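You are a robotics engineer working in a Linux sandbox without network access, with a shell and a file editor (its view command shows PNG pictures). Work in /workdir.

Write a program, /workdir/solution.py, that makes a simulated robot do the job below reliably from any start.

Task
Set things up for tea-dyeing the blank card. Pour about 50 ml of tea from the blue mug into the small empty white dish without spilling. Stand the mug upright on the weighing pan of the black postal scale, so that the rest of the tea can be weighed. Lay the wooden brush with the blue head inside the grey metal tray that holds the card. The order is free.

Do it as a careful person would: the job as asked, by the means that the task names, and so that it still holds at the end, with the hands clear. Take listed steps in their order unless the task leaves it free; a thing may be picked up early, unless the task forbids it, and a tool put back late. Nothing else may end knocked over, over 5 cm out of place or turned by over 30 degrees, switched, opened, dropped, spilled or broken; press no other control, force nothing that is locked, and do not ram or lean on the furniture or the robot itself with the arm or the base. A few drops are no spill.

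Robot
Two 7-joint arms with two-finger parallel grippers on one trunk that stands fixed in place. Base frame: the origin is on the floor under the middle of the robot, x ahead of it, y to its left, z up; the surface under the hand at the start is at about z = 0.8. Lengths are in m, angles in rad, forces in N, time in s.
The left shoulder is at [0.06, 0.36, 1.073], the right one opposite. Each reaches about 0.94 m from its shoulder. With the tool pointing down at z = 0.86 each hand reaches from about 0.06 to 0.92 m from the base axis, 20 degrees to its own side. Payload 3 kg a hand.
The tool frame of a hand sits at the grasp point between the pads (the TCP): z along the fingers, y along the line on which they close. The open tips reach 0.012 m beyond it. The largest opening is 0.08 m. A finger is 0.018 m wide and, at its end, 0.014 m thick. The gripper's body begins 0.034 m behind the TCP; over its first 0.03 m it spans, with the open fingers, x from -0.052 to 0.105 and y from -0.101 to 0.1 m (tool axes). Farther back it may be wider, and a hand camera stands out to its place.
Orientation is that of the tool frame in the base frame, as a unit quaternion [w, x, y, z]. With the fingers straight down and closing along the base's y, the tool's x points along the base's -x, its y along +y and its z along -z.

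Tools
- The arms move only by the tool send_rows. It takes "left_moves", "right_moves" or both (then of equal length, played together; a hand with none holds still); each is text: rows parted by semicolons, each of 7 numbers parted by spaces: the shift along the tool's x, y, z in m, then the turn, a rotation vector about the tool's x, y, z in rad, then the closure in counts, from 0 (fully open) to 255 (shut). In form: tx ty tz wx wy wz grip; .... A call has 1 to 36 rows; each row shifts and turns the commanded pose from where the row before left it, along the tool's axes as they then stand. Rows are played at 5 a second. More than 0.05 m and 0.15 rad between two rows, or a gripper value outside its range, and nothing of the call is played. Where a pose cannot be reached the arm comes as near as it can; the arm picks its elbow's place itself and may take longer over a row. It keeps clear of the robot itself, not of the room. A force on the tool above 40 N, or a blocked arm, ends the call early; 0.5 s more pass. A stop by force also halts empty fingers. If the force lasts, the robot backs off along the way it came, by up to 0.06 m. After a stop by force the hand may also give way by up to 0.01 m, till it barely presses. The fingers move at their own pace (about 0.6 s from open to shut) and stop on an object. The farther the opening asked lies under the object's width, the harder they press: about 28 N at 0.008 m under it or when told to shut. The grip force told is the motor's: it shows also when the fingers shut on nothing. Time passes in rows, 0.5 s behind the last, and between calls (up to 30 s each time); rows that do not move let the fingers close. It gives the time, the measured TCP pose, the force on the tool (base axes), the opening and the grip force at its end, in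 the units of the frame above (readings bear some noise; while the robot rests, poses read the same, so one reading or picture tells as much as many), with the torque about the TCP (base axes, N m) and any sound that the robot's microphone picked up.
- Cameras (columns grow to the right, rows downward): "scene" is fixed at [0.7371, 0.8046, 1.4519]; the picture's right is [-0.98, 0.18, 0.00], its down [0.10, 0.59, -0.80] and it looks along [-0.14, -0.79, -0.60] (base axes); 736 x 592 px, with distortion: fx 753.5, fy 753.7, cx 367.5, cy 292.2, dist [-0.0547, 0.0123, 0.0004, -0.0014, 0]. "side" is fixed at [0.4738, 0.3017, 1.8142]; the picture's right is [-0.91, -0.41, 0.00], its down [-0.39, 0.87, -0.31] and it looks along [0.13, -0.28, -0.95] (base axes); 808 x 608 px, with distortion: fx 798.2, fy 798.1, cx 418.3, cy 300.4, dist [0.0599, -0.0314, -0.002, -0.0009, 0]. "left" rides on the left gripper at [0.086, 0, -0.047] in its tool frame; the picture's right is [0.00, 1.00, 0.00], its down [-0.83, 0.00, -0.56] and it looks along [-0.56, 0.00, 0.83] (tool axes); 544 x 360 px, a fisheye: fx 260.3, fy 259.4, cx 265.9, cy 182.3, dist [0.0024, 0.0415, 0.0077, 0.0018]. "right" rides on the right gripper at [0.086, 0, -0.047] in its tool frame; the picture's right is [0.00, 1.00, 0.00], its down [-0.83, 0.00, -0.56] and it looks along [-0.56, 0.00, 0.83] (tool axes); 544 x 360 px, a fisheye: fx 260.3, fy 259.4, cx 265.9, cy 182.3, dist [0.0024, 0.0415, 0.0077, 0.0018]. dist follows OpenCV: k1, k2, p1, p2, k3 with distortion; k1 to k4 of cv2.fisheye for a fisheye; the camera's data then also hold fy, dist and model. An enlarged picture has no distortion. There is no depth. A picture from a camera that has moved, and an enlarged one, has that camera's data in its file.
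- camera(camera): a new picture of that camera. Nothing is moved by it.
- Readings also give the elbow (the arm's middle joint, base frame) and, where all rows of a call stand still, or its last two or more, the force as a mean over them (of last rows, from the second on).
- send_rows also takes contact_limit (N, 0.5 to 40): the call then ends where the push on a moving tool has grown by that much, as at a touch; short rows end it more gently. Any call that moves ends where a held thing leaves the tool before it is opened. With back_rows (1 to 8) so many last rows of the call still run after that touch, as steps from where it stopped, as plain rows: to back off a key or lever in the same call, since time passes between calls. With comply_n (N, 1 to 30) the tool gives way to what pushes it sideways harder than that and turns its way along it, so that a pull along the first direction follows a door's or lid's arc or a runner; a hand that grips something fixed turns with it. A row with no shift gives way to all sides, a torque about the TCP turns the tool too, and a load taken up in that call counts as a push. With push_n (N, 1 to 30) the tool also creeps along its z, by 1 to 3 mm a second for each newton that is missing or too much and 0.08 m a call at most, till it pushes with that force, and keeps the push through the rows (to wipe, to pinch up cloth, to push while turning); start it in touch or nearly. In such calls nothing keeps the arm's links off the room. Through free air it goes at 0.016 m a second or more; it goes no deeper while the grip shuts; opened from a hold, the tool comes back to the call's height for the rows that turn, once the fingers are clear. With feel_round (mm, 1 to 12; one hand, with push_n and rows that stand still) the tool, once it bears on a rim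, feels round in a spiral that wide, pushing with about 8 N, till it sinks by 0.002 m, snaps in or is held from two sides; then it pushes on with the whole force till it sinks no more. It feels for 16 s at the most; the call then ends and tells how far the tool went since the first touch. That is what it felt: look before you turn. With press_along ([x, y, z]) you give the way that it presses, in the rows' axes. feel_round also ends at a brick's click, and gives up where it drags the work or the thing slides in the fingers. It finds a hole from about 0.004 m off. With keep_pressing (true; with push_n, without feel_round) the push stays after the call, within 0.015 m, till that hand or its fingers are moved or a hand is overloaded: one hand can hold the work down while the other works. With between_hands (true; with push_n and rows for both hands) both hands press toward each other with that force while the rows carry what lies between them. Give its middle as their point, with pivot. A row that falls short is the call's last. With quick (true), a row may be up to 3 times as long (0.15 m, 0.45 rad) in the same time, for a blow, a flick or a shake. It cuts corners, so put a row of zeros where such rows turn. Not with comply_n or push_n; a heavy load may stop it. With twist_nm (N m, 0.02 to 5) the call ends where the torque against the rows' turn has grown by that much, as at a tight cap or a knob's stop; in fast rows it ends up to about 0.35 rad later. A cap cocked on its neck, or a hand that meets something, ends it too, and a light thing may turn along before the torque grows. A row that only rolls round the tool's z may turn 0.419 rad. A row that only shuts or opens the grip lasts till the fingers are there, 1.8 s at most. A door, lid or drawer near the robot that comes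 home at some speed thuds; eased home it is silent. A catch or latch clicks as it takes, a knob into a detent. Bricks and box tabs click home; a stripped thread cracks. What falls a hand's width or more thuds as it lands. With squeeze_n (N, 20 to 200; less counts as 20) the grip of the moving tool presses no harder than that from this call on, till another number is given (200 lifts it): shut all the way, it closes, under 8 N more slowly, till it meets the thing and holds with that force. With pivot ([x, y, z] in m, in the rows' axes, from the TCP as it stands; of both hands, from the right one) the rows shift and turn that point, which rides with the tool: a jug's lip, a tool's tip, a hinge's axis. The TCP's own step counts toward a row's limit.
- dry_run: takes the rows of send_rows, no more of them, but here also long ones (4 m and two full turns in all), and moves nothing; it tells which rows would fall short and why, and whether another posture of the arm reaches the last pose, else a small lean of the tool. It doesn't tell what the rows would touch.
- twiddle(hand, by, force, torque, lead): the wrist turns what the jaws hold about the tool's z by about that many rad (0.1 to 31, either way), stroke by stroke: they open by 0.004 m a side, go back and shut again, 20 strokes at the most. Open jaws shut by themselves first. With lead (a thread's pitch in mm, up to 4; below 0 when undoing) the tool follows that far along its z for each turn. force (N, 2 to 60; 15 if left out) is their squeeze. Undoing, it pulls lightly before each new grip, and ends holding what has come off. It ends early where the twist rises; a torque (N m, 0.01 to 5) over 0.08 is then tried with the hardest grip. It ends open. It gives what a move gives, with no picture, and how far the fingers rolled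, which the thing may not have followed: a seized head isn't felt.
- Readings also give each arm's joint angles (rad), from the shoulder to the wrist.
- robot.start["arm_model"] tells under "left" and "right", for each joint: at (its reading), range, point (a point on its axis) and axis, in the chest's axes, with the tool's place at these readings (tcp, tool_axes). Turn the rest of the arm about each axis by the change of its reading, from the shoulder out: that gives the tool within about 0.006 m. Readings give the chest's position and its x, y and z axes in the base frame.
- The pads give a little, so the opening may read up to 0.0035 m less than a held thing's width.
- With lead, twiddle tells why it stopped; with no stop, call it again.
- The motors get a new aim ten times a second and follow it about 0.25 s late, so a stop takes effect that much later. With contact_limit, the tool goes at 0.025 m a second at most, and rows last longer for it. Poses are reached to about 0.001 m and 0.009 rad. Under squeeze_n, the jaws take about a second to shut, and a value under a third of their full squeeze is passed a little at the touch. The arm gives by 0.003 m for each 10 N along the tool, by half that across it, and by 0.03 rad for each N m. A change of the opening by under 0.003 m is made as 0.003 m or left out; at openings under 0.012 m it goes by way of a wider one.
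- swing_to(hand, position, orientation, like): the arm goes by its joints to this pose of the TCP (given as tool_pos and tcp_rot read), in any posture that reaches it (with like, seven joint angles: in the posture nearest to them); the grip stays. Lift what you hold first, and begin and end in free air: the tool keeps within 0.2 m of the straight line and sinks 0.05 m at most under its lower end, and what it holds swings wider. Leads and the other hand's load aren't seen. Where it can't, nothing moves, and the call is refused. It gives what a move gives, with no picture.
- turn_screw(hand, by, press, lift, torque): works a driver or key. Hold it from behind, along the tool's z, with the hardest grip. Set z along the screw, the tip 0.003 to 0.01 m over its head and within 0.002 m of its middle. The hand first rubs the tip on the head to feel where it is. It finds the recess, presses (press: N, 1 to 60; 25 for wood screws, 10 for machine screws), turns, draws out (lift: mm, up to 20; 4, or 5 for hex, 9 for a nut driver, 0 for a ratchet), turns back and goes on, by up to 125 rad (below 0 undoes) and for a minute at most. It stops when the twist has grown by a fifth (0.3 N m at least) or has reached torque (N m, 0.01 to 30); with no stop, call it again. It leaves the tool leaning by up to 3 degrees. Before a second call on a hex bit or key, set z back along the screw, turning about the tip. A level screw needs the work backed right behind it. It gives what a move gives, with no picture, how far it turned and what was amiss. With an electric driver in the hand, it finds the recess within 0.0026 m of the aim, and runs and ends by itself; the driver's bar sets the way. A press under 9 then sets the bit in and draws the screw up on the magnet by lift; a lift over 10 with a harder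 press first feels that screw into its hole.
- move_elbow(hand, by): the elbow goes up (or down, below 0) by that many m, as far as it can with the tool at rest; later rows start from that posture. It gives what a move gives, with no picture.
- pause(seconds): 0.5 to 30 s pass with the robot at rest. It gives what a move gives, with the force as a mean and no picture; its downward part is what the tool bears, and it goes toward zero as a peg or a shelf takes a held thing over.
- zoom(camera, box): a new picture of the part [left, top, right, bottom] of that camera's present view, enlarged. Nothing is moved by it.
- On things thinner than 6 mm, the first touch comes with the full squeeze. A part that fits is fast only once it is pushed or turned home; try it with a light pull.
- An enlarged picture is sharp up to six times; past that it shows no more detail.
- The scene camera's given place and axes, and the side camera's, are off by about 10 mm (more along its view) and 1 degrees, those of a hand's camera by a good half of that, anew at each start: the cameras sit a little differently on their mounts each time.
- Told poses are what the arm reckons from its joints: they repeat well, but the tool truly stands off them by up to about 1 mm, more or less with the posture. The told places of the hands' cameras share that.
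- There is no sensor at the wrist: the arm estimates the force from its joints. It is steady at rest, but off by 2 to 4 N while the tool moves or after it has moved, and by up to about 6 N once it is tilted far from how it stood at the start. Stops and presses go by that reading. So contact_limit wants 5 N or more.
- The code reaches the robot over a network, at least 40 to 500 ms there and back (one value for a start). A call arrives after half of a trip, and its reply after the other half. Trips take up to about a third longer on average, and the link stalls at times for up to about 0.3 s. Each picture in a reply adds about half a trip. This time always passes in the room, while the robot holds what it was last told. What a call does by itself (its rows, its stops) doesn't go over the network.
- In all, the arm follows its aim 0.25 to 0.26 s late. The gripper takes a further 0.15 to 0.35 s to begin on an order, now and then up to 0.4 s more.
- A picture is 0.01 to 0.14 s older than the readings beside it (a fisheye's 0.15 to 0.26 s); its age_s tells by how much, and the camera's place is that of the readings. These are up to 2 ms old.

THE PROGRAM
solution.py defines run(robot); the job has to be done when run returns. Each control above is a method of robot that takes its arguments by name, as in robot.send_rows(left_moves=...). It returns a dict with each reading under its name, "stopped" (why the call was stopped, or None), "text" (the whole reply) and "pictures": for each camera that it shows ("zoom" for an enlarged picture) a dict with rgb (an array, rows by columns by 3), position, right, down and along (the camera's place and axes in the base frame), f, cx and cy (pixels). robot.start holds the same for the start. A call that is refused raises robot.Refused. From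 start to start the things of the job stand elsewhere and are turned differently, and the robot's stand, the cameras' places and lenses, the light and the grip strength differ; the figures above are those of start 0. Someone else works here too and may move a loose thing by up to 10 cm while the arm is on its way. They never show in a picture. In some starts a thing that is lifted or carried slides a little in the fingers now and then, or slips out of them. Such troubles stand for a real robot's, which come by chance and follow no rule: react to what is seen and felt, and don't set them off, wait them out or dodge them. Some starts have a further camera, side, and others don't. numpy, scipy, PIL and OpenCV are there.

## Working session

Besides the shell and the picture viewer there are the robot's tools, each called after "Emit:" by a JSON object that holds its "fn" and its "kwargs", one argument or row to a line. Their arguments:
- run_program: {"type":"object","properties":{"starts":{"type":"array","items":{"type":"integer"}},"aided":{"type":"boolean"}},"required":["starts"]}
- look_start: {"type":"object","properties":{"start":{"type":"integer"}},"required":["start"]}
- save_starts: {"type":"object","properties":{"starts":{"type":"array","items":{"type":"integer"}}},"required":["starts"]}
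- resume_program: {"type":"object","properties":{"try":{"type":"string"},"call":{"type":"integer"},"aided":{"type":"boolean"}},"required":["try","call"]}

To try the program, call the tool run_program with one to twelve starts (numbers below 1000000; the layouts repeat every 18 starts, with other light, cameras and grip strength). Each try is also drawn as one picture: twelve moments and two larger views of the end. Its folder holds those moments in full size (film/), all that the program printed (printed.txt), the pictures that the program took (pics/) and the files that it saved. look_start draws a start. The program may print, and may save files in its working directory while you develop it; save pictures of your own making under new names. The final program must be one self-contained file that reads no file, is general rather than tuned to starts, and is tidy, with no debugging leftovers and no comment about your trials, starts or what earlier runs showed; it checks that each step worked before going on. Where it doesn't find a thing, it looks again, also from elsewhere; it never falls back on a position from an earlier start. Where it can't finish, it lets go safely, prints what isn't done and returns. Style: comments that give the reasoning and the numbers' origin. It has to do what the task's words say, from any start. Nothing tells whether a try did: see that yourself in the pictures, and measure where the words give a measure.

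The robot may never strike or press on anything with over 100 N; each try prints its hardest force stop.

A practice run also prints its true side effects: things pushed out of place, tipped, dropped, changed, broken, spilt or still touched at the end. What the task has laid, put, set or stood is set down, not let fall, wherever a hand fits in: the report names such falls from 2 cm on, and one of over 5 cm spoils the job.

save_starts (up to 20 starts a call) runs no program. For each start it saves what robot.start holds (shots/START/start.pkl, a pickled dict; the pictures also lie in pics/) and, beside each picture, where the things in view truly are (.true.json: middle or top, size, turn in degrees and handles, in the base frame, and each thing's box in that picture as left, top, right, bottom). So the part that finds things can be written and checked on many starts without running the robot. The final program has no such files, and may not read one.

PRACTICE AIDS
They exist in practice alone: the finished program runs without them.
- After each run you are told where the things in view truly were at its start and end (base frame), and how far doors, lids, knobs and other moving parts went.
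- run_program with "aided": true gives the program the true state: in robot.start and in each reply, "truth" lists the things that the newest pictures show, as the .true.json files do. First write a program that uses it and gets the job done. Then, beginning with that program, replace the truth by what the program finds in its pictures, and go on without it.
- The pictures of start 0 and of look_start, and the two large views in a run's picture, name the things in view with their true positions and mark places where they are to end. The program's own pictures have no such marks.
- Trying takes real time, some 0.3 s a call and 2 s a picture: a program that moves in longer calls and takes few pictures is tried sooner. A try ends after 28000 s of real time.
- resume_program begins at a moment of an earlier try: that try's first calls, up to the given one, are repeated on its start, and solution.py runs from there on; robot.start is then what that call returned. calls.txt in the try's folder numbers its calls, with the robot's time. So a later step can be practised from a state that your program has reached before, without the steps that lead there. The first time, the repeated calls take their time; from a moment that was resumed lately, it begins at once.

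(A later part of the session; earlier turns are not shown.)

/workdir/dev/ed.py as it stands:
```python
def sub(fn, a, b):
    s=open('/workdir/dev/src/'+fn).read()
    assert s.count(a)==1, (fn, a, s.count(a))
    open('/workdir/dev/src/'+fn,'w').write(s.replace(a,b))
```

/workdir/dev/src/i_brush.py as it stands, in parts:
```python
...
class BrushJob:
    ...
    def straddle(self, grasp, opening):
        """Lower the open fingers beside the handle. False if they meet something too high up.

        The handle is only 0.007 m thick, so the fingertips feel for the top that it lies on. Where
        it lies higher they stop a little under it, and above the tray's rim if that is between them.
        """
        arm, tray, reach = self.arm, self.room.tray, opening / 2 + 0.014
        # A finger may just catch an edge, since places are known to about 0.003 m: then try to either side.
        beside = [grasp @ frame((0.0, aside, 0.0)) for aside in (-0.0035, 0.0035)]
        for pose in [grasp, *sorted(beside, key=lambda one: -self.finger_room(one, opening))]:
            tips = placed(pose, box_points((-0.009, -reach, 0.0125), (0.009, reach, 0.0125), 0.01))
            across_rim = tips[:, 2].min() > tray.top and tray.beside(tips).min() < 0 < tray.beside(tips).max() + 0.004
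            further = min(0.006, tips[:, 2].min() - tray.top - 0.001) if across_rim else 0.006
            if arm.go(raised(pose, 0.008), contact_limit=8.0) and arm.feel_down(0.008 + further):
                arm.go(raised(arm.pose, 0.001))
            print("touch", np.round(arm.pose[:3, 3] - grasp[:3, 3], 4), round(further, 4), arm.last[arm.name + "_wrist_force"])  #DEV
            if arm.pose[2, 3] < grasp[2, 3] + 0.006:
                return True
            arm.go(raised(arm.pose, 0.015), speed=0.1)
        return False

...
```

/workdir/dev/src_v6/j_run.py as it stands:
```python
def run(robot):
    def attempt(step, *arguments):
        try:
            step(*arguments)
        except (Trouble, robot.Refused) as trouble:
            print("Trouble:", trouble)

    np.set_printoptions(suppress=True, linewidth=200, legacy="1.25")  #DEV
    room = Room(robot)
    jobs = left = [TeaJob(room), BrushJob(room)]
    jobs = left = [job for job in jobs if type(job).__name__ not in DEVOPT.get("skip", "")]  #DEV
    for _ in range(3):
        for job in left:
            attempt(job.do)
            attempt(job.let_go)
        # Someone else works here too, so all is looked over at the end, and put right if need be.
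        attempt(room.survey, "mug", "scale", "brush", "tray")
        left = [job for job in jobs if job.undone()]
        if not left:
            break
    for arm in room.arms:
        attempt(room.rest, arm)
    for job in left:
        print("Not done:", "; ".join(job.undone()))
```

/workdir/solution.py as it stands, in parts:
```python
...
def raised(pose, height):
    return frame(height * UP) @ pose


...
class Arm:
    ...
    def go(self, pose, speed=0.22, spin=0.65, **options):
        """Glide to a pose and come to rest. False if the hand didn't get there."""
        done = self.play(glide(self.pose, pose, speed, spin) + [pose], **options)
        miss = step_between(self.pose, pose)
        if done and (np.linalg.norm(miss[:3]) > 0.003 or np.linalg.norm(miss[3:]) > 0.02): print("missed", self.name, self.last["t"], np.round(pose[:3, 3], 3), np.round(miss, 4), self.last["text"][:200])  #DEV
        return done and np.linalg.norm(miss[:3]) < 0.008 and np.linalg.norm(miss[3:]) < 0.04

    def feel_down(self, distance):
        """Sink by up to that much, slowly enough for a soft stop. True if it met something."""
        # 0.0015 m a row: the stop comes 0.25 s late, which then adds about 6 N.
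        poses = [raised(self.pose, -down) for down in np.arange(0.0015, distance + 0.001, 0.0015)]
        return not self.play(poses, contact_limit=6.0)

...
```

```bash
cd /workdir/dev; cat src/g_room.py src/j_run.py
```

```text
# ------------------------------------------------------------------ the counter and the ways over it

SHELF_Z, SHELF_DEPTH = 1.43, 0.24
# Where the hands look over the counter from, in turn: x, y (mirrored for the right hand), z, pitch.
LOOKOUTS = [(0.48, 0.17, 1.12, 0.1), (0.58, 0.22, 1.06, -0.15), (0.44, 0.28, 1.04, 0.3), (0.62, 0.15, 1.08, 0.05)]
# Where a hand waits, by its side; on the right the room ends sooner.
REST = {1: (0.38, 0.45, 1.12), -1: (0.38, -0.30, 1.12)}
# Loads are carried just clear of what lies below, so that one that slips doesn't fall far,
# and in legs, so that the hold can be checked on the way.
CARRY_GAP, CARRY_SPEED = 0.013, 0.13
# The brush's legs are the shorter: when it tips in the fingers, its far end sinks by more than the gap.
MUG_LEG, BRUSH_LEG = 0.16, 0.06
LOW = 0.05                  # a load goes over things up to this height, and round taller ones


def penalty(margin, least, ample):
    """0 for an ample margin, rising to 1 at the least one that will do; infinite below that."""
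    return np.inf if margin < least else (max(ample - margin, 0.0) / (ample - least)) ** 2


def least_costly(options):
    """The best of tuples that begin with their cost."""
    return min(options, key=lambda one: one[0])


class Room:
    """What is known about the counter, and the hands' moves and looks above it."""

    def __init__(self, robot):
        self.robot = robot
        self.arms = [Arm(robot, "left"), Arm(robot, "right")]
        self.old_views = [arm.view_of(robot.start["pictures"][arm.name]) for arm in self.arms]
        self.wall = np.inf
        self.scale = self.tray = self.dish = self.mug = self.brush = None
        self.bystanders = {}
        self.fixed_mounts = {}      # for the fixed cameras that have seen the dish: how they sit
        self.hard_to_see = set()    # things that were in their place though a loaded hand didn't see them

    def things(self, but=None):
        known = [self.scale, self.tray, self.dish, self.mug, self.brush, *itertools.chain(*self.bystanders.values())]
        if self.mug is not None and self.mug is not but:
            # Its handle, on either side: straight before the body and straight behind it look alike.
            known.append(Thing(self.mug.place, self.mug.yaw, (0.12, 0.0), 0.02))
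        return [thing for thing in known if thing is not None and thing is not but]

    def clearance(self, points, but=None):
        """The least gap between a cloud of points (or each of many) and the wall, the shelf or a thing."""
        to_wall = self.wall - points[..., 0]
        gaps = np.minimum(to_wall, np.maximum(SHELF_Z - points[..., 2], to_wall - SHELF_DEPTH))
        for thing in self.things(but):
            gaps = np.minimum(gaps, thing.gaps(points))
        return gaps.min(-1)

    def room_round(self, arm, pose):
        """The least gap round an empty hand in a pose (or each of many), the waiting hand counted in."""
        points, other = placed(pose, np.vstack([HAND, finger_points(arm.width)])), REST[-arm.side]
        to_other = np.maximum(level_distance(points, other) - 0.115, other[2] - 0.02 - points[..., 2])
        return np.minimum(self.clearance(points), to_other.min(-1))

    def ground(self, points, margin=0.012, but=None):
        """For each point, the z of the counter or of the highest low thing within `margin` of it."""
        tops = np.full(points.shape[:-1], COUNTER_Z)
        for thing in self.things(but):
            if thing.top < COUNTER_Z + LOW:
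                tops = np.maximum(tops, thing.top * (thing.beside(points) < margin))
        return tops

    def on_counter(self, survey, near=None):
        """The cells of the counter's top; with `near`, those to which it may have been moved."""
        ahead = survey.cells[..., 0]
        cells = (ahead < self.wall + 0.004) & (ahead > self.wall - COUNTER_DEPTH)
        return cells if near is None else cells & (level_distance(survey.cells, near.place) < near.size[0] / 2 + 0.15)

    def travel(self, arm, goal):
        """Move an empty hand: straight if that is clear, else by way of poses higher up and further back."""
        arm.raise_elbow()
        ways = [[goal]] + [[frame(shift) @ arm.pose, frame(shift) @ goal, goal]
                           for shift in ((-0.01, 0, 0.05), (-0.04, 0, 0.10), (-0.14, 0, 0.10))]

        def room_along(way):
            poses = np.array([pose for pair in zip([arm.pose, *way], way) for pose in glide(*pair)])
            return min(self.room_round(arm, poses).min(), 0.025)

        rooms = np.array([room_along(way) for way in ways])
        if rooms[0] < rooms.max() - 0.003: print("detour", np.round(rooms, 3))  #DEV
        return all(arm.go(pose) for pose in ways[np.argmax(rooms > rooms.max() - 0.003)])

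    def low_way(self, arm, goal, bow, delay):
        """A way for the load to over a goal, bowed to one side, that turns only after a share `delay` of it.

        Gives its cost, and rows of: the distance gone, the load's x, y, z, its yaw.
        """
        start, shares = arm.load_pose(), np.linspace(0, 1, 25)
        shift = (goal - start)[:3, 3] * (1, 1, 0)
        places = start[:3, 3] + np.outer(shares, shift) + np.outer(4 * bow * shares * (1 - shares), np.cross(UP, shift))
        spin = wrap(tool_yaw(goal @ np.linalg.inv(arm.held))) - wrap(tool_yaw(arm.pose))
        spin += wrap(bearing(goal[:3, 0]) - bearing(start[:3, 0]) - spin)
        yaws = bearing(start[:3, 0]) + spin * np.maximum(shares - delay, 0) / (1 - delay)
        # A turn counts as the way of a point 0.2 m out.
        gone = np.cumsum(np.r_[0.0, np.hypot(level_distance(places[1:], places[:-1]), 0.2 * np.diff(yaws))] + 1e-6)
        load = placed(level_pose(places, yaws), np.vstack(arm.shape))
        lifts = CARRY_GAP + (self.ground(load) - load[..., 2]).max(1)
        lifts = (lifts - 0.7 * np.abs(gone - gone[:, None])).max(1)
        places[:, 2] += lifts
        load[..., 2] += lifts[:, None]
        tools = level_pose(places, yaws)[2::2] @ np.linalg.inv(arm.held)
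        margins = np.array([self.clearance(placed(tools, HAND)), self.clearance(load[2::2]), arm.spare_reach(tools),
                            places[2::2, 0] - 0.03 - (self.wall - COUNTER_DEPTH)])
        height = load[1:, :, 2].min(1) - COUNTER_Z - CARRY_GAP
        cost = gone[-1] + 40 * np.diff(gone) @ height + 30 * np.maximum(0.01 - margins, 0).sum()
        return cost, np.column_stack([gone, places, yaws])

    def carry(self, arm, goal, holds):
        """Take the load, upright, to over a pose. False if it is stopped, or holds() fails after a leg.

        What holds() notes of the load's pose and shape in the hand is made up for in the next leg.
        """
        _, way = least_costly(self.low_way(arm, goal, bow, delay)
                              for delay in (0.0, 0.4) for bow in (0.0, -0.2, 0.2, -0.4, 0.4))
        legs = int(way[-1, 0] / arm.leg) + 1
        length, lowest = way[-1, 0] / legs, np.vstack(arm.shape)[:, 2].min()
        for leg in range(legs):
            gone = length * (leg + np.r_[0.0, eased(length / CARRY_SPEED), 1.0])
            rows = np.array([np.interp(gone, way[:, 0], column) for column in way.T[1:]]).T
            rows[:, 2] += lowest - np.vstack(arm.shape)[:, 2].min()
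            first, *poses = level_pose(rows[:, :3], rows[:, 3]) @ np.linalg.inv(arm.held)
            done = arm.play(glide(arm.pose, first, 0.06) + poses)
            print("leg", arm.last["t"], round(length, 3), np.round(arm.pose[:3, 3], 3), arm.width)  #DEV
            if not (holds() and done):
                return False
        return True

    def free_place(self, arm):
        """The nearest upright pose of the load with bare counter under and around it, else where it came from."""
        start = level_pose(arm.load_pose()[:3, 3], bearing(arm.load_pose()[:3, 0]))
        steps = np.arange(-0.2, 0.201, 0.02)
        for shift in sorted(itertools.product(steps, steps, [0.0]), key=np.linalg.norm):
            pose = frame(shift) @ start
            load, tool = placed(pose, np.vstack(arm.shape)), pose @ np.linalg.inv(arm.held)
            bare = self.ground(load).max() == COUNTER_Z and load[:, 0].min() > self.wall - COUNTER_DEPTH + 0.03
            if bare and arm.spare_reach(tool) > 0.003 and self.clearance(np.vstack([load, placed(tool, HAND)])) > 0.004:
                return pose
        return arm.source

    def carry_aside(self, arm, holds, missed=None, spots=()):
        """Take the load to over the nearest of a bare place, where it came from, and these `spots`.

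        `missed` is a thing that wasn't seen in its place, and so may be anywhere within 0.1 m of it.
        """
        if missed is not None:
            missed.radius += 0.1
        here = arm.load_pose()[:3, 3]
        goal = min([self.free_place(arm), arm.source, *spots], key=lambda spot: level_distance(spot[:3, 3], here))
        if holds():
            self.carry(arm, goal, holds)
        if missed is not None:
            missed.radius -= 0.1

    def rest(self, arm):
        pose = tool_pose(REST[arm.side], 0.0, 0.1)
        if arm.held is None and level_distance(arm.pose[:3, 3], pose[:3, 3]) > 0.02:
            self.travel(arm, pose)

    def make_way(self, arm):
        """Take the other hand out of this one's way."""
        for other in self.arms:
            if other is not arm:
                self.rest(other)

    def cheapest(self, options):
        """Of (cost, arm, poses, ...), the cheapest whose poses the arm really reaches; or None."""
        for option in sorted((one for one in options if np.isfinite(one[0])), key=lambda one: one[0])[:40:3]:
            self.make_way(option[1])
            if option[1].can_play(option[2]):
                return option
        return None

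    def survey(self, *wanted):
        """Find all things anew, looking from one place after another till the wanted ones are seen."""
        missing = wanted
        for x, y, z, pitch in LOOKOUTS:
            # The hand that is further out goes first, so that the two don't meet.
            for arm in sorted(self.arms, key=lambda one: -one.pose[0, 3]):
                self.travel(arm, tool_pose((x, arm.side * y, z), 0.0, pitch))
            views, earlier = [arm.look() for arm in self.arms], self.old_views
            # Earlier pictures fill in what the fingers hide, but mislead if something was moved since.
            for chosen in [views + earlier, views] if earlier else [views]:
                seen = self.interpret(Survey(chosen), views, "dish" in missing)
                missing = [name for name in missing if name not in seen]
                if not missing:
                    self.old_views = []
                    return
            self.old_views = views
        self.old_views = []
        raise Trouble("not found: " + ", ".join(missing))

    def interpret(self, survey, views, with_dish):
        """Note what a survey shows, and give the names of the things seen. `views` are the hands' present ones."""
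        if not np.isfinite(self.wall):
            self.wall = find_wall(survey)
        counter = self.on_counter(survey)
        self.bystanders.update(find_bystanders(survey, counter))
        scale = find_scale(survey, counter, self.scale)
        seen = {"scale": scale, "tray": find_tray(survey, counter, scale or self.scale),
                "mug": find_mug(survey, counter, scale or self.scale), "brush": find_brush(survey, counter)}
        # The two cameras may disagree by more than the width of the brush's handle.
        for view in views:
            seen["brush"] = seen["brush"] or find_brush(Survey([view]), counter)
        bare = counter & survey.off([scale, seen["tray"], seen["mug"], *self.bystanders.get("green", [])], 0.01)
        # Other round things can pass for the white dish on the map, but not in an enlarged picture.
        for ring in find_rings(survey, bare, DISH_RIDGE, DISH_HEIGHT) if with_dish else []:
            rim = circle_outline(ring.place, DISH_RADIUS)[0]
            arm, view = max(zip(self.arms, views), key=lambda pair: in_sight(pair[1], rim).mean()
                            - level_distance(pair[1].position, ring.place))
            seen["dish"] = confirm_dish(arm.zoom(view, ring.place, 0.065), ring)
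            if seen["dish"]:
                tins = find_rings(survey, bare & survey.off([seen["dish"]], 0.02), TIN_RADIUS, TIN_HEIGHT)
                self.bystanders["tin"] = [tin for tin in tins[:1] if tin.score > 0.25]
                break
        seen = {name: thing for name, thing in seen.items() if thing is not None}
        vars(self).update(seen)
        report(self, seen)  #DEV
        return seen

    def look_at(self, arm, place, height, aside=0.0):
        """A picture from `height` over a place and before it, as steep as the arm's reach allows."""
        options = []
        outward = bearing(place - arm.shoulder)
        for yaw, pitch, more in itertools.product(outward + np.radians(np.arange(-45, 46, 15)),
                                                  np.arange(0.1, 0.61, 0.1), (0.0, 0.04, 0.08)):
            # The place then lies between the picture's edge and the fingertips.
            slant = max(0.6, pitch + 0.38)
            eye = place + (height + more) * (UP - np.tan(slant) * heading(yaw)) + aside * heading(yaw + np.pi / 2)
            pose = tool_pose(eye, yaw, pitch) @ frame(-CAMERA_PLACE)
            cost = (pitch + 0.3 * abs(yaw - outward / 2) + 10 * more + penalty(arm.spare_reach(pose), 0.005, 0.03)
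                    + penalty(self.room_round(arm, pose), 0.012, 0.035))
            options.append((cost, arm, [pose]))
        best = self.cheapest(options)
        if best is None:
            raise Trouble("there is no place to look from")
        self.travel(arm, best[2][0])
        return arm.look()

    def find_again(self, arm, name, height, aside=0.0):
        """Look at a thing from close by, since someone may have moved it.

        If it isn't seen from two places, the whole counter is surveyed. Gives the picture in which
        it was found, else None.
        """
        thing = getattr(self, name)
        for higher, further in ((0.0, 0.0), (0.07, 0.05 * arm.side)):
            view = self.look_at(arm, thing.place, height + higher, aside + further)
            survey = Survey([view], thing)
            cells = self.on_counter(survey, thing)
            if name == "dish":
                dishes = (confirm_dish(arm.zoom(view, ring.place, 0.065), ring)
                          for ring in find_rings(survey, cells, DISH_RIDGE, DISH_HEIGHT))
                found = next(filter(None, dishes), None)
            elif name == "brush":
                found = find_brush(survey, cells)
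            else:
                found = {"mug": find_mug, "tray": find_tray, "scale": find_scale}[name](survey, cells, self.scale)
            print("again", name, None if found is None else (np.round(found.place, 4), round(np.degrees(found.yaw)), round(float(found.score), 2)))  #DEV
            if found is not None:
                setattr(self, name, found)
                return view
        self.survey(name)
        return None

    def look_for_missed(self, arm, name, height):
        """Find a thing that a loaded hand didn't see in its place."""
        before = getattr(self, name).place
        self.find_again(arm, name, height)
        if level_distance(before, getattr(self, name).place) < 0.01:
            self.hard_to_see.add(name)

    def align_fixed_cameras(self):
        """Their told places are off by up to 0.04 m at the counter; tie them to the dish, where they see it."""
        for camera in sorted({"scene", "side"} & set(self.robot.start["pictures"]) - set(self.fixed_mounts)):
            view = self.fixed_view(camera, 0.1)
            seen = view and confirm_dish(view, self.dish, 0.04)
            if seen:
                self.fixed_mounts[camera] = np.r_[(self.dish.place - seen.place) @ view.axes, np.zeros(3)]

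    def fixed_view(self, camera, radius):
        """A fixed camera's enlarged picture of the dish's place, or None."""
        hiding = [cloud for arm in self.arms for cloud in arm.bulk()]
        view = View(self.robot.start["pictures"][camera], hiding, self.fixed_mounts.get(camera, np.zeros(6)))
        return view.zoom(self.robot, camera, self.dish.place, radius)

    def dish_in_place(self, arm, view):
        """Whether the dish is still where it was, by the loaded hand's view or else by a fixed camera."""
        seen = confirm_dish(arm.zoom(view, self.dish.place, 0.065), self.dish, least=4)
        for camera in self.fixed_mounts:
            if seen is None:
                view = self.fixed_view(camera, 0.065)
                seen = view and confirm_dish(view, self.dish, least=4)
        # A part of the rim tells its place to about 0.005 m, the whole of it better.
        if seen and level_distance(seen.place, self.dish.place) > 0.006:
            self.dish = seen
        return seen is not None or "dish" in self.hard_to_see



# ------------------------------------------------------------------ the whole job

def attempt(step, *arguments):
    """Do a step. However it fails, the program goes on, since a load may still have to be set down."""
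    try:
        step(*arguments)
    except Exception as trouble:
        print(f"{type(trouble).__name__}: {trouble}")
        if not isinstance(trouble, Trouble): import traceback; print("Trouble", traceback.format_exc())  #DEV


def run(robot):
    np.set_printoptions(suppress=True, linewidth=200, legacy="1.25")  #DEV
    room = Room(robot)
    jobs = left = [TeaJob(room), BrushJob(room)]
    jobs = left = [job for job in jobs if type(job).__name__ not in DEVOPT.get("skip", "")]  #DEV
    for _ in range(3):
        for job in left:
            attempt(job.do)
            attempt(job.let_go)
        # Someone else works here too, so all is looked over at the end, and put right if need be.
        attempt(room.survey, "mug", "scale", "brush", "tray")
        left = [job for job in jobs if job.undone()]
        if not left:
            break
    for arm in room.arms:
        attempt(room.rest, arm)
    print("elbows", DEVOPT["leftout"], DEVOPT["rightout"])  #DEV
    for job in left:
        print("Not done:", "; ".join(job.undone()))
```

```bash
cd /workdir/dev; cp -r src src_v8; python3 - <<'E'
from ed import sub
sub('i_brush.py', """            if arm.go(raised(pose, 0.008), contact_limit=8.0) and arm.feel_down(0.008 + further):
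                arm.go(raised(arm.pose, 0.001))
""", """            if arm.go(raised(pose, 0.008), contact_limit=8.0):
                arm.feel_down(0.008 + further)
                # Up by a hair, touch or no touch: fingertips that rest on the top jam as they shut.
                arm.go(raised(arm.pose, 0.001))
""")
E
diff -r src src_v8; ./build.sh "DEVOPT.update(record=False,display=True)"; tail -3 ../solution.py; cat src/h_mug.py
```

```text
diff -r src/i_brush.py src_v8/i_brush.py
223,225c223
<             if arm.go(raised(pose, 0.008), contact_limit=8.0):
<                 arm.feel_down(0.008 + further)
<                 # Up by a hair, touch or no touch: fingertips that rest on the top jam as they shut.
---
>             if arm.go(raised(pose, 0.008), contact_limit=8.0) and arm.feel_down(0.008 + further):
1994 /workdir/solution.py
    with open('log.txt', 'a') as f: _b.print(*a, file=f)
    if a and str(a[0]).startswith(('Not done', 'Trouble', 'About')): _b.print(*a)
DEVOPT.update(record=False,display=True)
# ------------------------------------------------------------------ the tea and the mug

POUR_ML = 50.0
POUR_SHORT_ML = 12.0        # if more than this is missing, the mug is poured from again
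PINCH_OPENING = 0.033       # leaves 0.014 m to either side of the mug's wall
PINCH_DEPTH = 0.016         # deeper, and the tea would run against the gripper's body
# The mug may slide in the fingers. Down to the first depth the whole pads bear on its wall, which a
# pour needs; down to the second they hold it well enough to stand it on the pan.
FIRM_DEPTH, LEAST_DEPTH = 0.007, 0.002
# A tilt is counted in ml: how much less the mug holds, tilted so far, than is in it.
# A trickle creeps down the mug's wall, so the stream is started and cut off within a few rows.
POUR_ONSET = np.array([-32.0, -22.0, -4.0, 15.0, 28.0, 31.0])
POUR_CUTOFF = np.array([8.0, 28.0, 52.0, 72.0, 84.0, 88.0])
POUR_STEP = 3.6             # a row; 18 ml a second make a stream that lands within the dish
POUR_LAG = 14.5             # what then stands above the lip, and stays in the mug when it tips back
POUR_LEAD = 0.011           # of the lip past the dish's middle, since the stream clings and falls short


def mug_points(handle):
    """The mug's body and the pieces of its handle, as clouds of points in the mug's own frame."""
    angles = np.linspace(0, 2 * np.pi, 24, endpoint=False)
    body = np.vstack([MUG_RADIUS * heading(angles) - depth * UP for depth in np.linspace(0, MUG_HEIGHT, 5)])
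    arc = heading(handle) * MUG_HANDLE[:, :1] + (MUG_HANDLE[:, 1:] - MUG_HEIGHT) * UP
    knots = arc[:, None] + 0.009 * np.vstack([np.eye(3), -np.eye(3)])
    return [body, *np.concatenate([knots[:-1], knots[1:]], 1)]


def pouring_tilts(volume, amount):
    """The tilt for each row of a pour, from just short of the first drop back to there."""
    most = amount + POUR_LAG
    steady = np.linspace(POUR_ONSET[-1], most, round((most - POUR_ONSET[-1]) / POUR_STEP) + 1)
    return tilt_holding(volume - np.r_[POUR_ONSET[:-1], steady, most - POUR_CUTOFF])


class Pour:
    """The mug's poses in a pour toward `azimuth`: it tips over its foot from beside the dish."""

    def __init__(self, room, azimuth, tilts):
        self.room, self.azimuth, self.tilts = room, azimuth, tilts
        foot = room.dish.place + (POUR_LEAD - MUG_HEIGHT * np.sin(tilts[0]) - MUG_BODY) * heading(azimuth)
        self.ground = room.ground(foot, MUG_RADIUS + 0.015, room.dish)

    def mug(self, tilt):
        dish = self.room.dish.place
        lead = POUR_LEAD - MUG_HEIGHT * max(np.sin(self.tilts[0]) - np.sin(tilt), 0.0)
        rise = MUG_HEIGHT * np.cos(tilt)
        # As low as it goes: the wall 0.007 m over the dish's rim, the foot 0.01 m over the ground.
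        over_dish = dish[2] + 0.007 + min(rise, (DISH_RADIUS + lead) / max(np.tan(tilt), 1e-6))
        lip = (*(dish + lead * heading(self.azimuth))[:2], max(over_dish, self.ground + 0.01 + rise))
        return frame(lip, turn(self.azimuth * UP) @ turn([0.0, tilt, 0.0])) @ frame([-MUG_BODY, 0.0, 0.0])

    def tools(self, tilts, held):
        return [self.mug(tilt) @ np.linalg.inv(held) for tilt in tilts]

    def tipping(self, first, last, held):
        return self.tools(first + (last - first) * eased(abs(last - first) / 0.45), held)

    def stream(self, held, droop):
        """The tool's poses while the tea runs, for a mug that has drooped so far toward its lip.

        As the mug's middle passes under the fingers, its weight takes most of the droop back.
        """
        deepest = np.maximum.accumulate(self.tilts) - self.tilts[0]
        return self.tools(self.tilts + 0.75 * np.clip(droop, 0.0, 0.1) * deepest / deepest[-1], held)


class TeaJob:
    """Pours from the mug and stands it on the scale.

    The mug is too wide for the fingers, so they pinch its wall at the rim, and it is poured over
    the opposite side: that way its weight bears on the pads' faces and can't twist it between them.
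    """

    def __init__(self, room):
        self.room = room
        self.volume = None      # ml in the mug, as last seen
        self.poured = 0.0       # ml that have gone into the dish
        self.tipped = False     # whether the mug has been poured from since it was last looked into
        self.arm = None
        self.handle = 0.0       # the handle's direction in the held mug's frame, whose x points to the lip
        self.pinched = None     # the mug's pose in the tool frame before it was lifted
        self.pouring = False    # whether it was pinched to be poured from
        self.view = None        # the last picture of the held mug

    def missing(self):
        """The ml that are still to be poured."""
        return POUR_ML - self.poured if self.poured < POUR_ML - POUR_SHORT_ML else 0.0

    def pan(self):
        return self.room.scale.place + SCALE_PAN * heading(self.room.scale.yaw)

    def on_pan(self):
        """The pan is 0.14 m wide, so that near its middle the mug's foot is within its edge."""
        return self.room.mug and self.room.scale and level_distance(self.room.mug.place, self.pan()) < 0.033

    def standing_options(self, arm, held):
        """Ways to stand the mug on the pan, as (cost, arm, tool pose)."""
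        options, tool = [], np.linalg.inv(held)
        outward = bearing(self.pan() - arm.shoulder)
        for yaw in outward + np.radians(np.arange(-60, 61, 15)):
            for nearer in (0.0, 0.02):
                rim = self.pan() - nearer * heading(outward) + MUG_HEIGHT * UP
                pose = level_pose(rim, yaw - tool_yaw(tool)) @ tool
                cost = (0.3 * abs(yaw - outward) + 30 * nearer
                        + penalty(arm.spare_reach(raised(pose, 0.06)), 0.005, 0.03))
                options.append((cost, arm, [pose]))
        return options

    def pouring_options(self, arm, held, volume):
        """Ways to pour, as (cost, arm, tool poses, Pour). Across the arm the wrist turns most freely."""
        room, options = self.room, []
        tilts = pouring_tilts(volume, self.missing())
        outward = bearing(room.dish.place - arm.shoulder)
        for swing in np.radians([0, -15, 15, -30, 30, -50, 50]):
            pour = Pour(room, outward + swing + arm.side * np.pi / 2, tilts)
            poses = pour.tools([0.0, tilts[0], tilts.max()], held)
            cost = abs(swing) + penalty(min(map(arm.spare_reach, poses)), 0.01, 0.04)
            cost += penalty(min(room.clearance(placed(pose, HAND), room.mug) for pose in poses), 0.003, 0.015)
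            options.append((cost, arm, poses, pour))
        return options

    def plan_pinch(self):
        """The arm, its tool pose, the mug's pose in the tool, and whether it will be poured from that hold.

        Where the wall or the handle leaves no hold to pour from, any hold will do to bring the mug
        out onto the pan, which has room all round for a better one.
        """
        room, mug, carrying, pouring = self.room, self.room.mug, [], []
        volume = self.volume or held_volume(0.0) / 2
        freeboard = MUG_DEPTH * (1 - volume / held_volume(0.0))
        hand = np.vstack([HAND, finger_points(PINCH_OPENING)])
        for arm, side, pitch in itertools.product(room.arms, (1, -1), np.arange(0.1, 0.56, 0.05)):
            # The gripper's body stays off the rim, and the fingertips out of the tea.
            depth = min(PINCH_DEPTH, (0.034 - MUG_RADIUS * np.sin(pitch)) / np.cos(pitch) - 0.004,
                        max(freeboard - 0.017, 0.010))
            pinch = tool_pose([-MUG_GLAZE, 0.0, -depth], -side * np.pi / 2, pitch)
            held = np.linalg.inv(pinch)
            stand = least_costly(self.standing_options(arm, held))
            pour = self.missing() and side == arm.side and least_costly(self.pouring_options(arm, held, volume))
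            for yaw in np.radians(np.arange(-80, 81, 5)):
                lip = yaw + side * np.pi / 2
                grasp = level_pose(mug.place, lip) @ pinch
                # The handle must be off the fingers and, in a pour, off the stream.
                handle = abs(np.degrees(wrap(mug.yaw - lip)))
                cost = (stand[0] + level_distance(arm.pose[:3, 3], mug.place) + pitch + 0.2 * abs(yaw)
                        + 50 * (PINCH_DEPTH - depth) + penalty(180 - handle, 34, 55)
                        + penalty(arm.spare_reach(raised(grasp, 0.06)), 0.003, 0.025))
                if np.isfinite(cost):
                    cost += penalty(room.clearance(placed(grasp, hand), mug), 0.004, 0.025)
                    poses = [grasp, raised(grasp, 0.06)]
                    carrying.append((cost, arm, poses + stand[2], held, False))
                    if pour:
                        cost += pour[0] + penalty(handle, 48, 70)
                        pouring.append((cost, arm, poses + pour[2] + stand[2], held, True))
        best = room.cheapest(pouring) or room.cheapest(carrying)
        if best is None:
            raise Trouble("neither hand can take hold of the mug")
        print("pinch", best[1].name, round(best[0], 2), np.round(best[2][0][:3, 3], 3), np.round(best[2][0][:3, 2], 2), best[4])  #DEV
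        return best[1], best[2][0], best[3], best[4]

    def measure(self):
        """Look into the standing mug for its exact place and the ml it holds. False if that fails."""
        room = self.room
        arm = self.arm = self.arm or self.plan_pinch()[0]
        for aside in (0.0, 0.05, -0.05):
            view = room.find_again(arm, "mug", 0.135, aside)
            if view is None:
                self.arm = None
                return False
            close = arm.zoom(view, room.mug.place - 0.01 * UP, 0.06)
            rim = fit_rim(close, room.mug)
            depth = None if rim is None else tea_depth(close, rim)
            if depth is not None:
                break
        else:
            return False
        room.mug.place[:2] = rim[:2]
        volume = held_volume(0.0) * (1 - depth / MUG_DEPTH)
        if self.tipped:
            self.poured += self.volume - volume
        elif self.volume is not None and volume < self.volume - POUR_SHORT_ML:
            print(f"About {self.volume - volume:.0f} ml of tea were spilt.")
        self.volume, self.tipped = volume, False
        print("volume", round(self.volume, 1), "poured", round(self.poured, 1))  #DEV
        return True

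    def pinch(self):
        """Take hold of the standing mug. False, with the hand clear again, if it isn't where it was."""
        room, mug = self.room, self.room.mug
        arm, grasp, held, self.pouring = self.plan_pinch()
        if self.on_pan() and not self.pouring:
            raise Trouble("neither hand can pour from the mug")
        standing = grasp @ held
        self.arm, self.handle = arm, wrap(mug.yaw - bearing(standing[:3, 0]))

        def in_place():
            seen, found = fit_mug(arm.look(), standing, self.handle, arm.pose[:3, 3], STANDING_SPREAD)
            return found > 0.5 and level_distance(seen[:3, 3], standing[:3, 3]) < 0.006

        arm.grip = grip_for(PINCH_OPENING)
        if room.travel(arm, raised(grasp, 0.045)) and in_place() and arm.go(grasp, contact_limit=8.0) and in_place():
            arm.set_grip(SHUT)
            print("pinched", arm.width)  #DEV
            # The wall is 0.004 m thick, and the flat pads bridge its curve.
            if 0.002 < arm.width < 0.010:
                arm.take(standing, mug_points(self.handle), MUG_LEG)
                room.mug, self.pinched = None, arm.held
                return True
        self.withdraw(raised(grasp, 0.065))
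        return False

    def withdraw(self, pose):
        self.arm.set_grip(grip_for(PINCH_OPENING))
        self.arm.go(pose, speed=0.1)
        self.arm.set_grip(OPEN)

    def in_fingers(self):
        return self.arm.width > 0.002

    def hangs_well(self, depth):
        """Look how the mug hangs now; whether the TCP is still that deep under its rim."""
        arm = self.arm
        if not self.in_fingers():
            return False
        self.view, tcp = arm.look(), arm.pose[:3, 3]
        guess = slid_mug(self.view, arm.load_pose(), self.handle, tcp)
        seen, found = fit_mug(self.view, guess, self.handle, tcp, HELD_SPREAD)
        if found < 0.5:
            return False
        arm.held = np.linalg.inv(arm.pose) @ seen
        self.view.hiding = arm.load()
        print('  held', arm.last["t"], np.round(np.linalg.inv(arm.held)[:3, 3] * 1000, 1), np.round(np.degrees(seen[2, :2]), 1), arm.width)  #DEV
        return -np.linalg.inv(arm.held)[2, 3] > depth

    def pour(self):
        """Pour what is missing. False, with nothing poured, if the mug has to be put down first."""
        room, arm = self.room, self.arm
        best = room.cheapest(self.pouring_options(arm, arm.held, self.volume))
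        if best is None or not room.carry(arm, best[3].mug(0.0), lambda: self.hangs_well(FIRM_DEPTH)):
            return False
        pour, seen = best[3], room.dish_in_place(arm, self.view)
        poses = pour.tipping(0.0, pour.tilts[0], arm.held)
        firm = arm.play(glide(arm.pose, poses[0], 0.06) + poses + poses[-1:]) and self.hangs_well(FIRM_DEPTH - 0.003)
        # Tipped, the mug hides another part of the dish.
        if firm and (seen or room.dish_in_place(arm, self.view)):
            poses = pour.stream(arm.held, step_between(self.pinched, arm.held)[4])
            print("pour", arm.last["t"], np.round(np.degrees([pour.tilts[0], pour.tilts.max(), step_between(self.pinched, arm.held)[4]]), 1))  #DEV
            arm.play(glide(arm.pose, poses[0], 0.06, 0.3) + poses[1:])
            self.tipped = True
        if self.in_fingers():
            arm.play(pour.tipping(np.arccos(arm.load_pose()[2, 2]), 0.0, arm.held))
        if firm and not self.tipped:
            self.put_aside(room.dish)
            room.look_for_missed(arm, "dish", 0.2)
        return self.tipped

    def take_to_scale(self):
        """Carry the mug to over the pan. False if it has to be put down elsewhere first."""
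        room, arm = self.room, self.arm
        best = self.hangs_well(LEAST_DEPTH) and room.cheapest(self.standing_options(arm, arm.held))
        if not (best and room.carry(arm, best[2][0] @ arm.held, lambda: self.hangs_well(LEAST_DEPTH))):
            return False
        if still_there(self.view, room.scale) or "scale" in room.hard_to_see:
            return True
        self.put_aside(room.scale)
        room.look_for_missed(arm, "scale", 0.25)
        return False

    def put_aside(self, missed=None):
        """Stand the mug on the nearest bare place, or on the pan if that is nearer."""
        room, arm = self.room, self.arm
        cost, _, (tool,) = least_costly(self.standing_options(arm, arm.held))
        on_pan = [tool @ arm.held] if np.isfinite(cost) and missed is not room.scale else []
        room.carry_aside(arm, self.in_fingers, missed, on_pan)
        self.set_down()

    def set_down(self):
        """Lower the mug till its weight is borne, and let go."""
        room, arm = self.room, self.arm
        if self.in_fingers():
            arm.feel_down(0.05)
        mug, arm.held = arm.load_pose(), None
        print("set", np.round(mug[:3, 3], 4), arm.last[arm.name + "_wrist_force"], arm.width)  #DEV
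        self.withdraw(raised(arm.pose, 0.06))
        top = room.ground(mug[:3, 3], 0.0) + MUG_HEIGHT
        room.mug = Thing((*mug[:2, 3], top), bearing(mug[:3, 0]) + self.handle, radius=MUG_RADIUS)

    def let_go(self):
        if self.arm is not None and self.arm.held is not None:
            self.put_aside()

    def undone(self):
        """What is left to do, by what was last seen."""
        left = [f"{self.missing():.0f} ml of tea are not poured"] if self.missing() else []
        return left if self.on_pan() else left + ["the mug is not on the scale"]

    def do(self):
        room = self.room
        if room.dish is None or room.mug is None or room.scale is None:
            room.survey("mug", "dish", "scale")
            room.align_fixed_cameras()
        for _ in range(12):
            if not self.measure():
                continue
            if not self.undone():
                room.find_again(self.arm, "scale", 0.25)
                if not self.undone():
                    dev_display(self)  #DEV
                    return
            if self.missing():
                room.align_fixed_cameras()
            if not self.pinch():
                continue
            self.arm.go(raised(self.arm.pose, CARRY_GAP), speed=0.04)
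            if (not self.pouring or (self.hangs_well(FIRM_DEPTH) and self.pour())) and self.take_to_scale():
                self.set_down()
            self.let_go()
```

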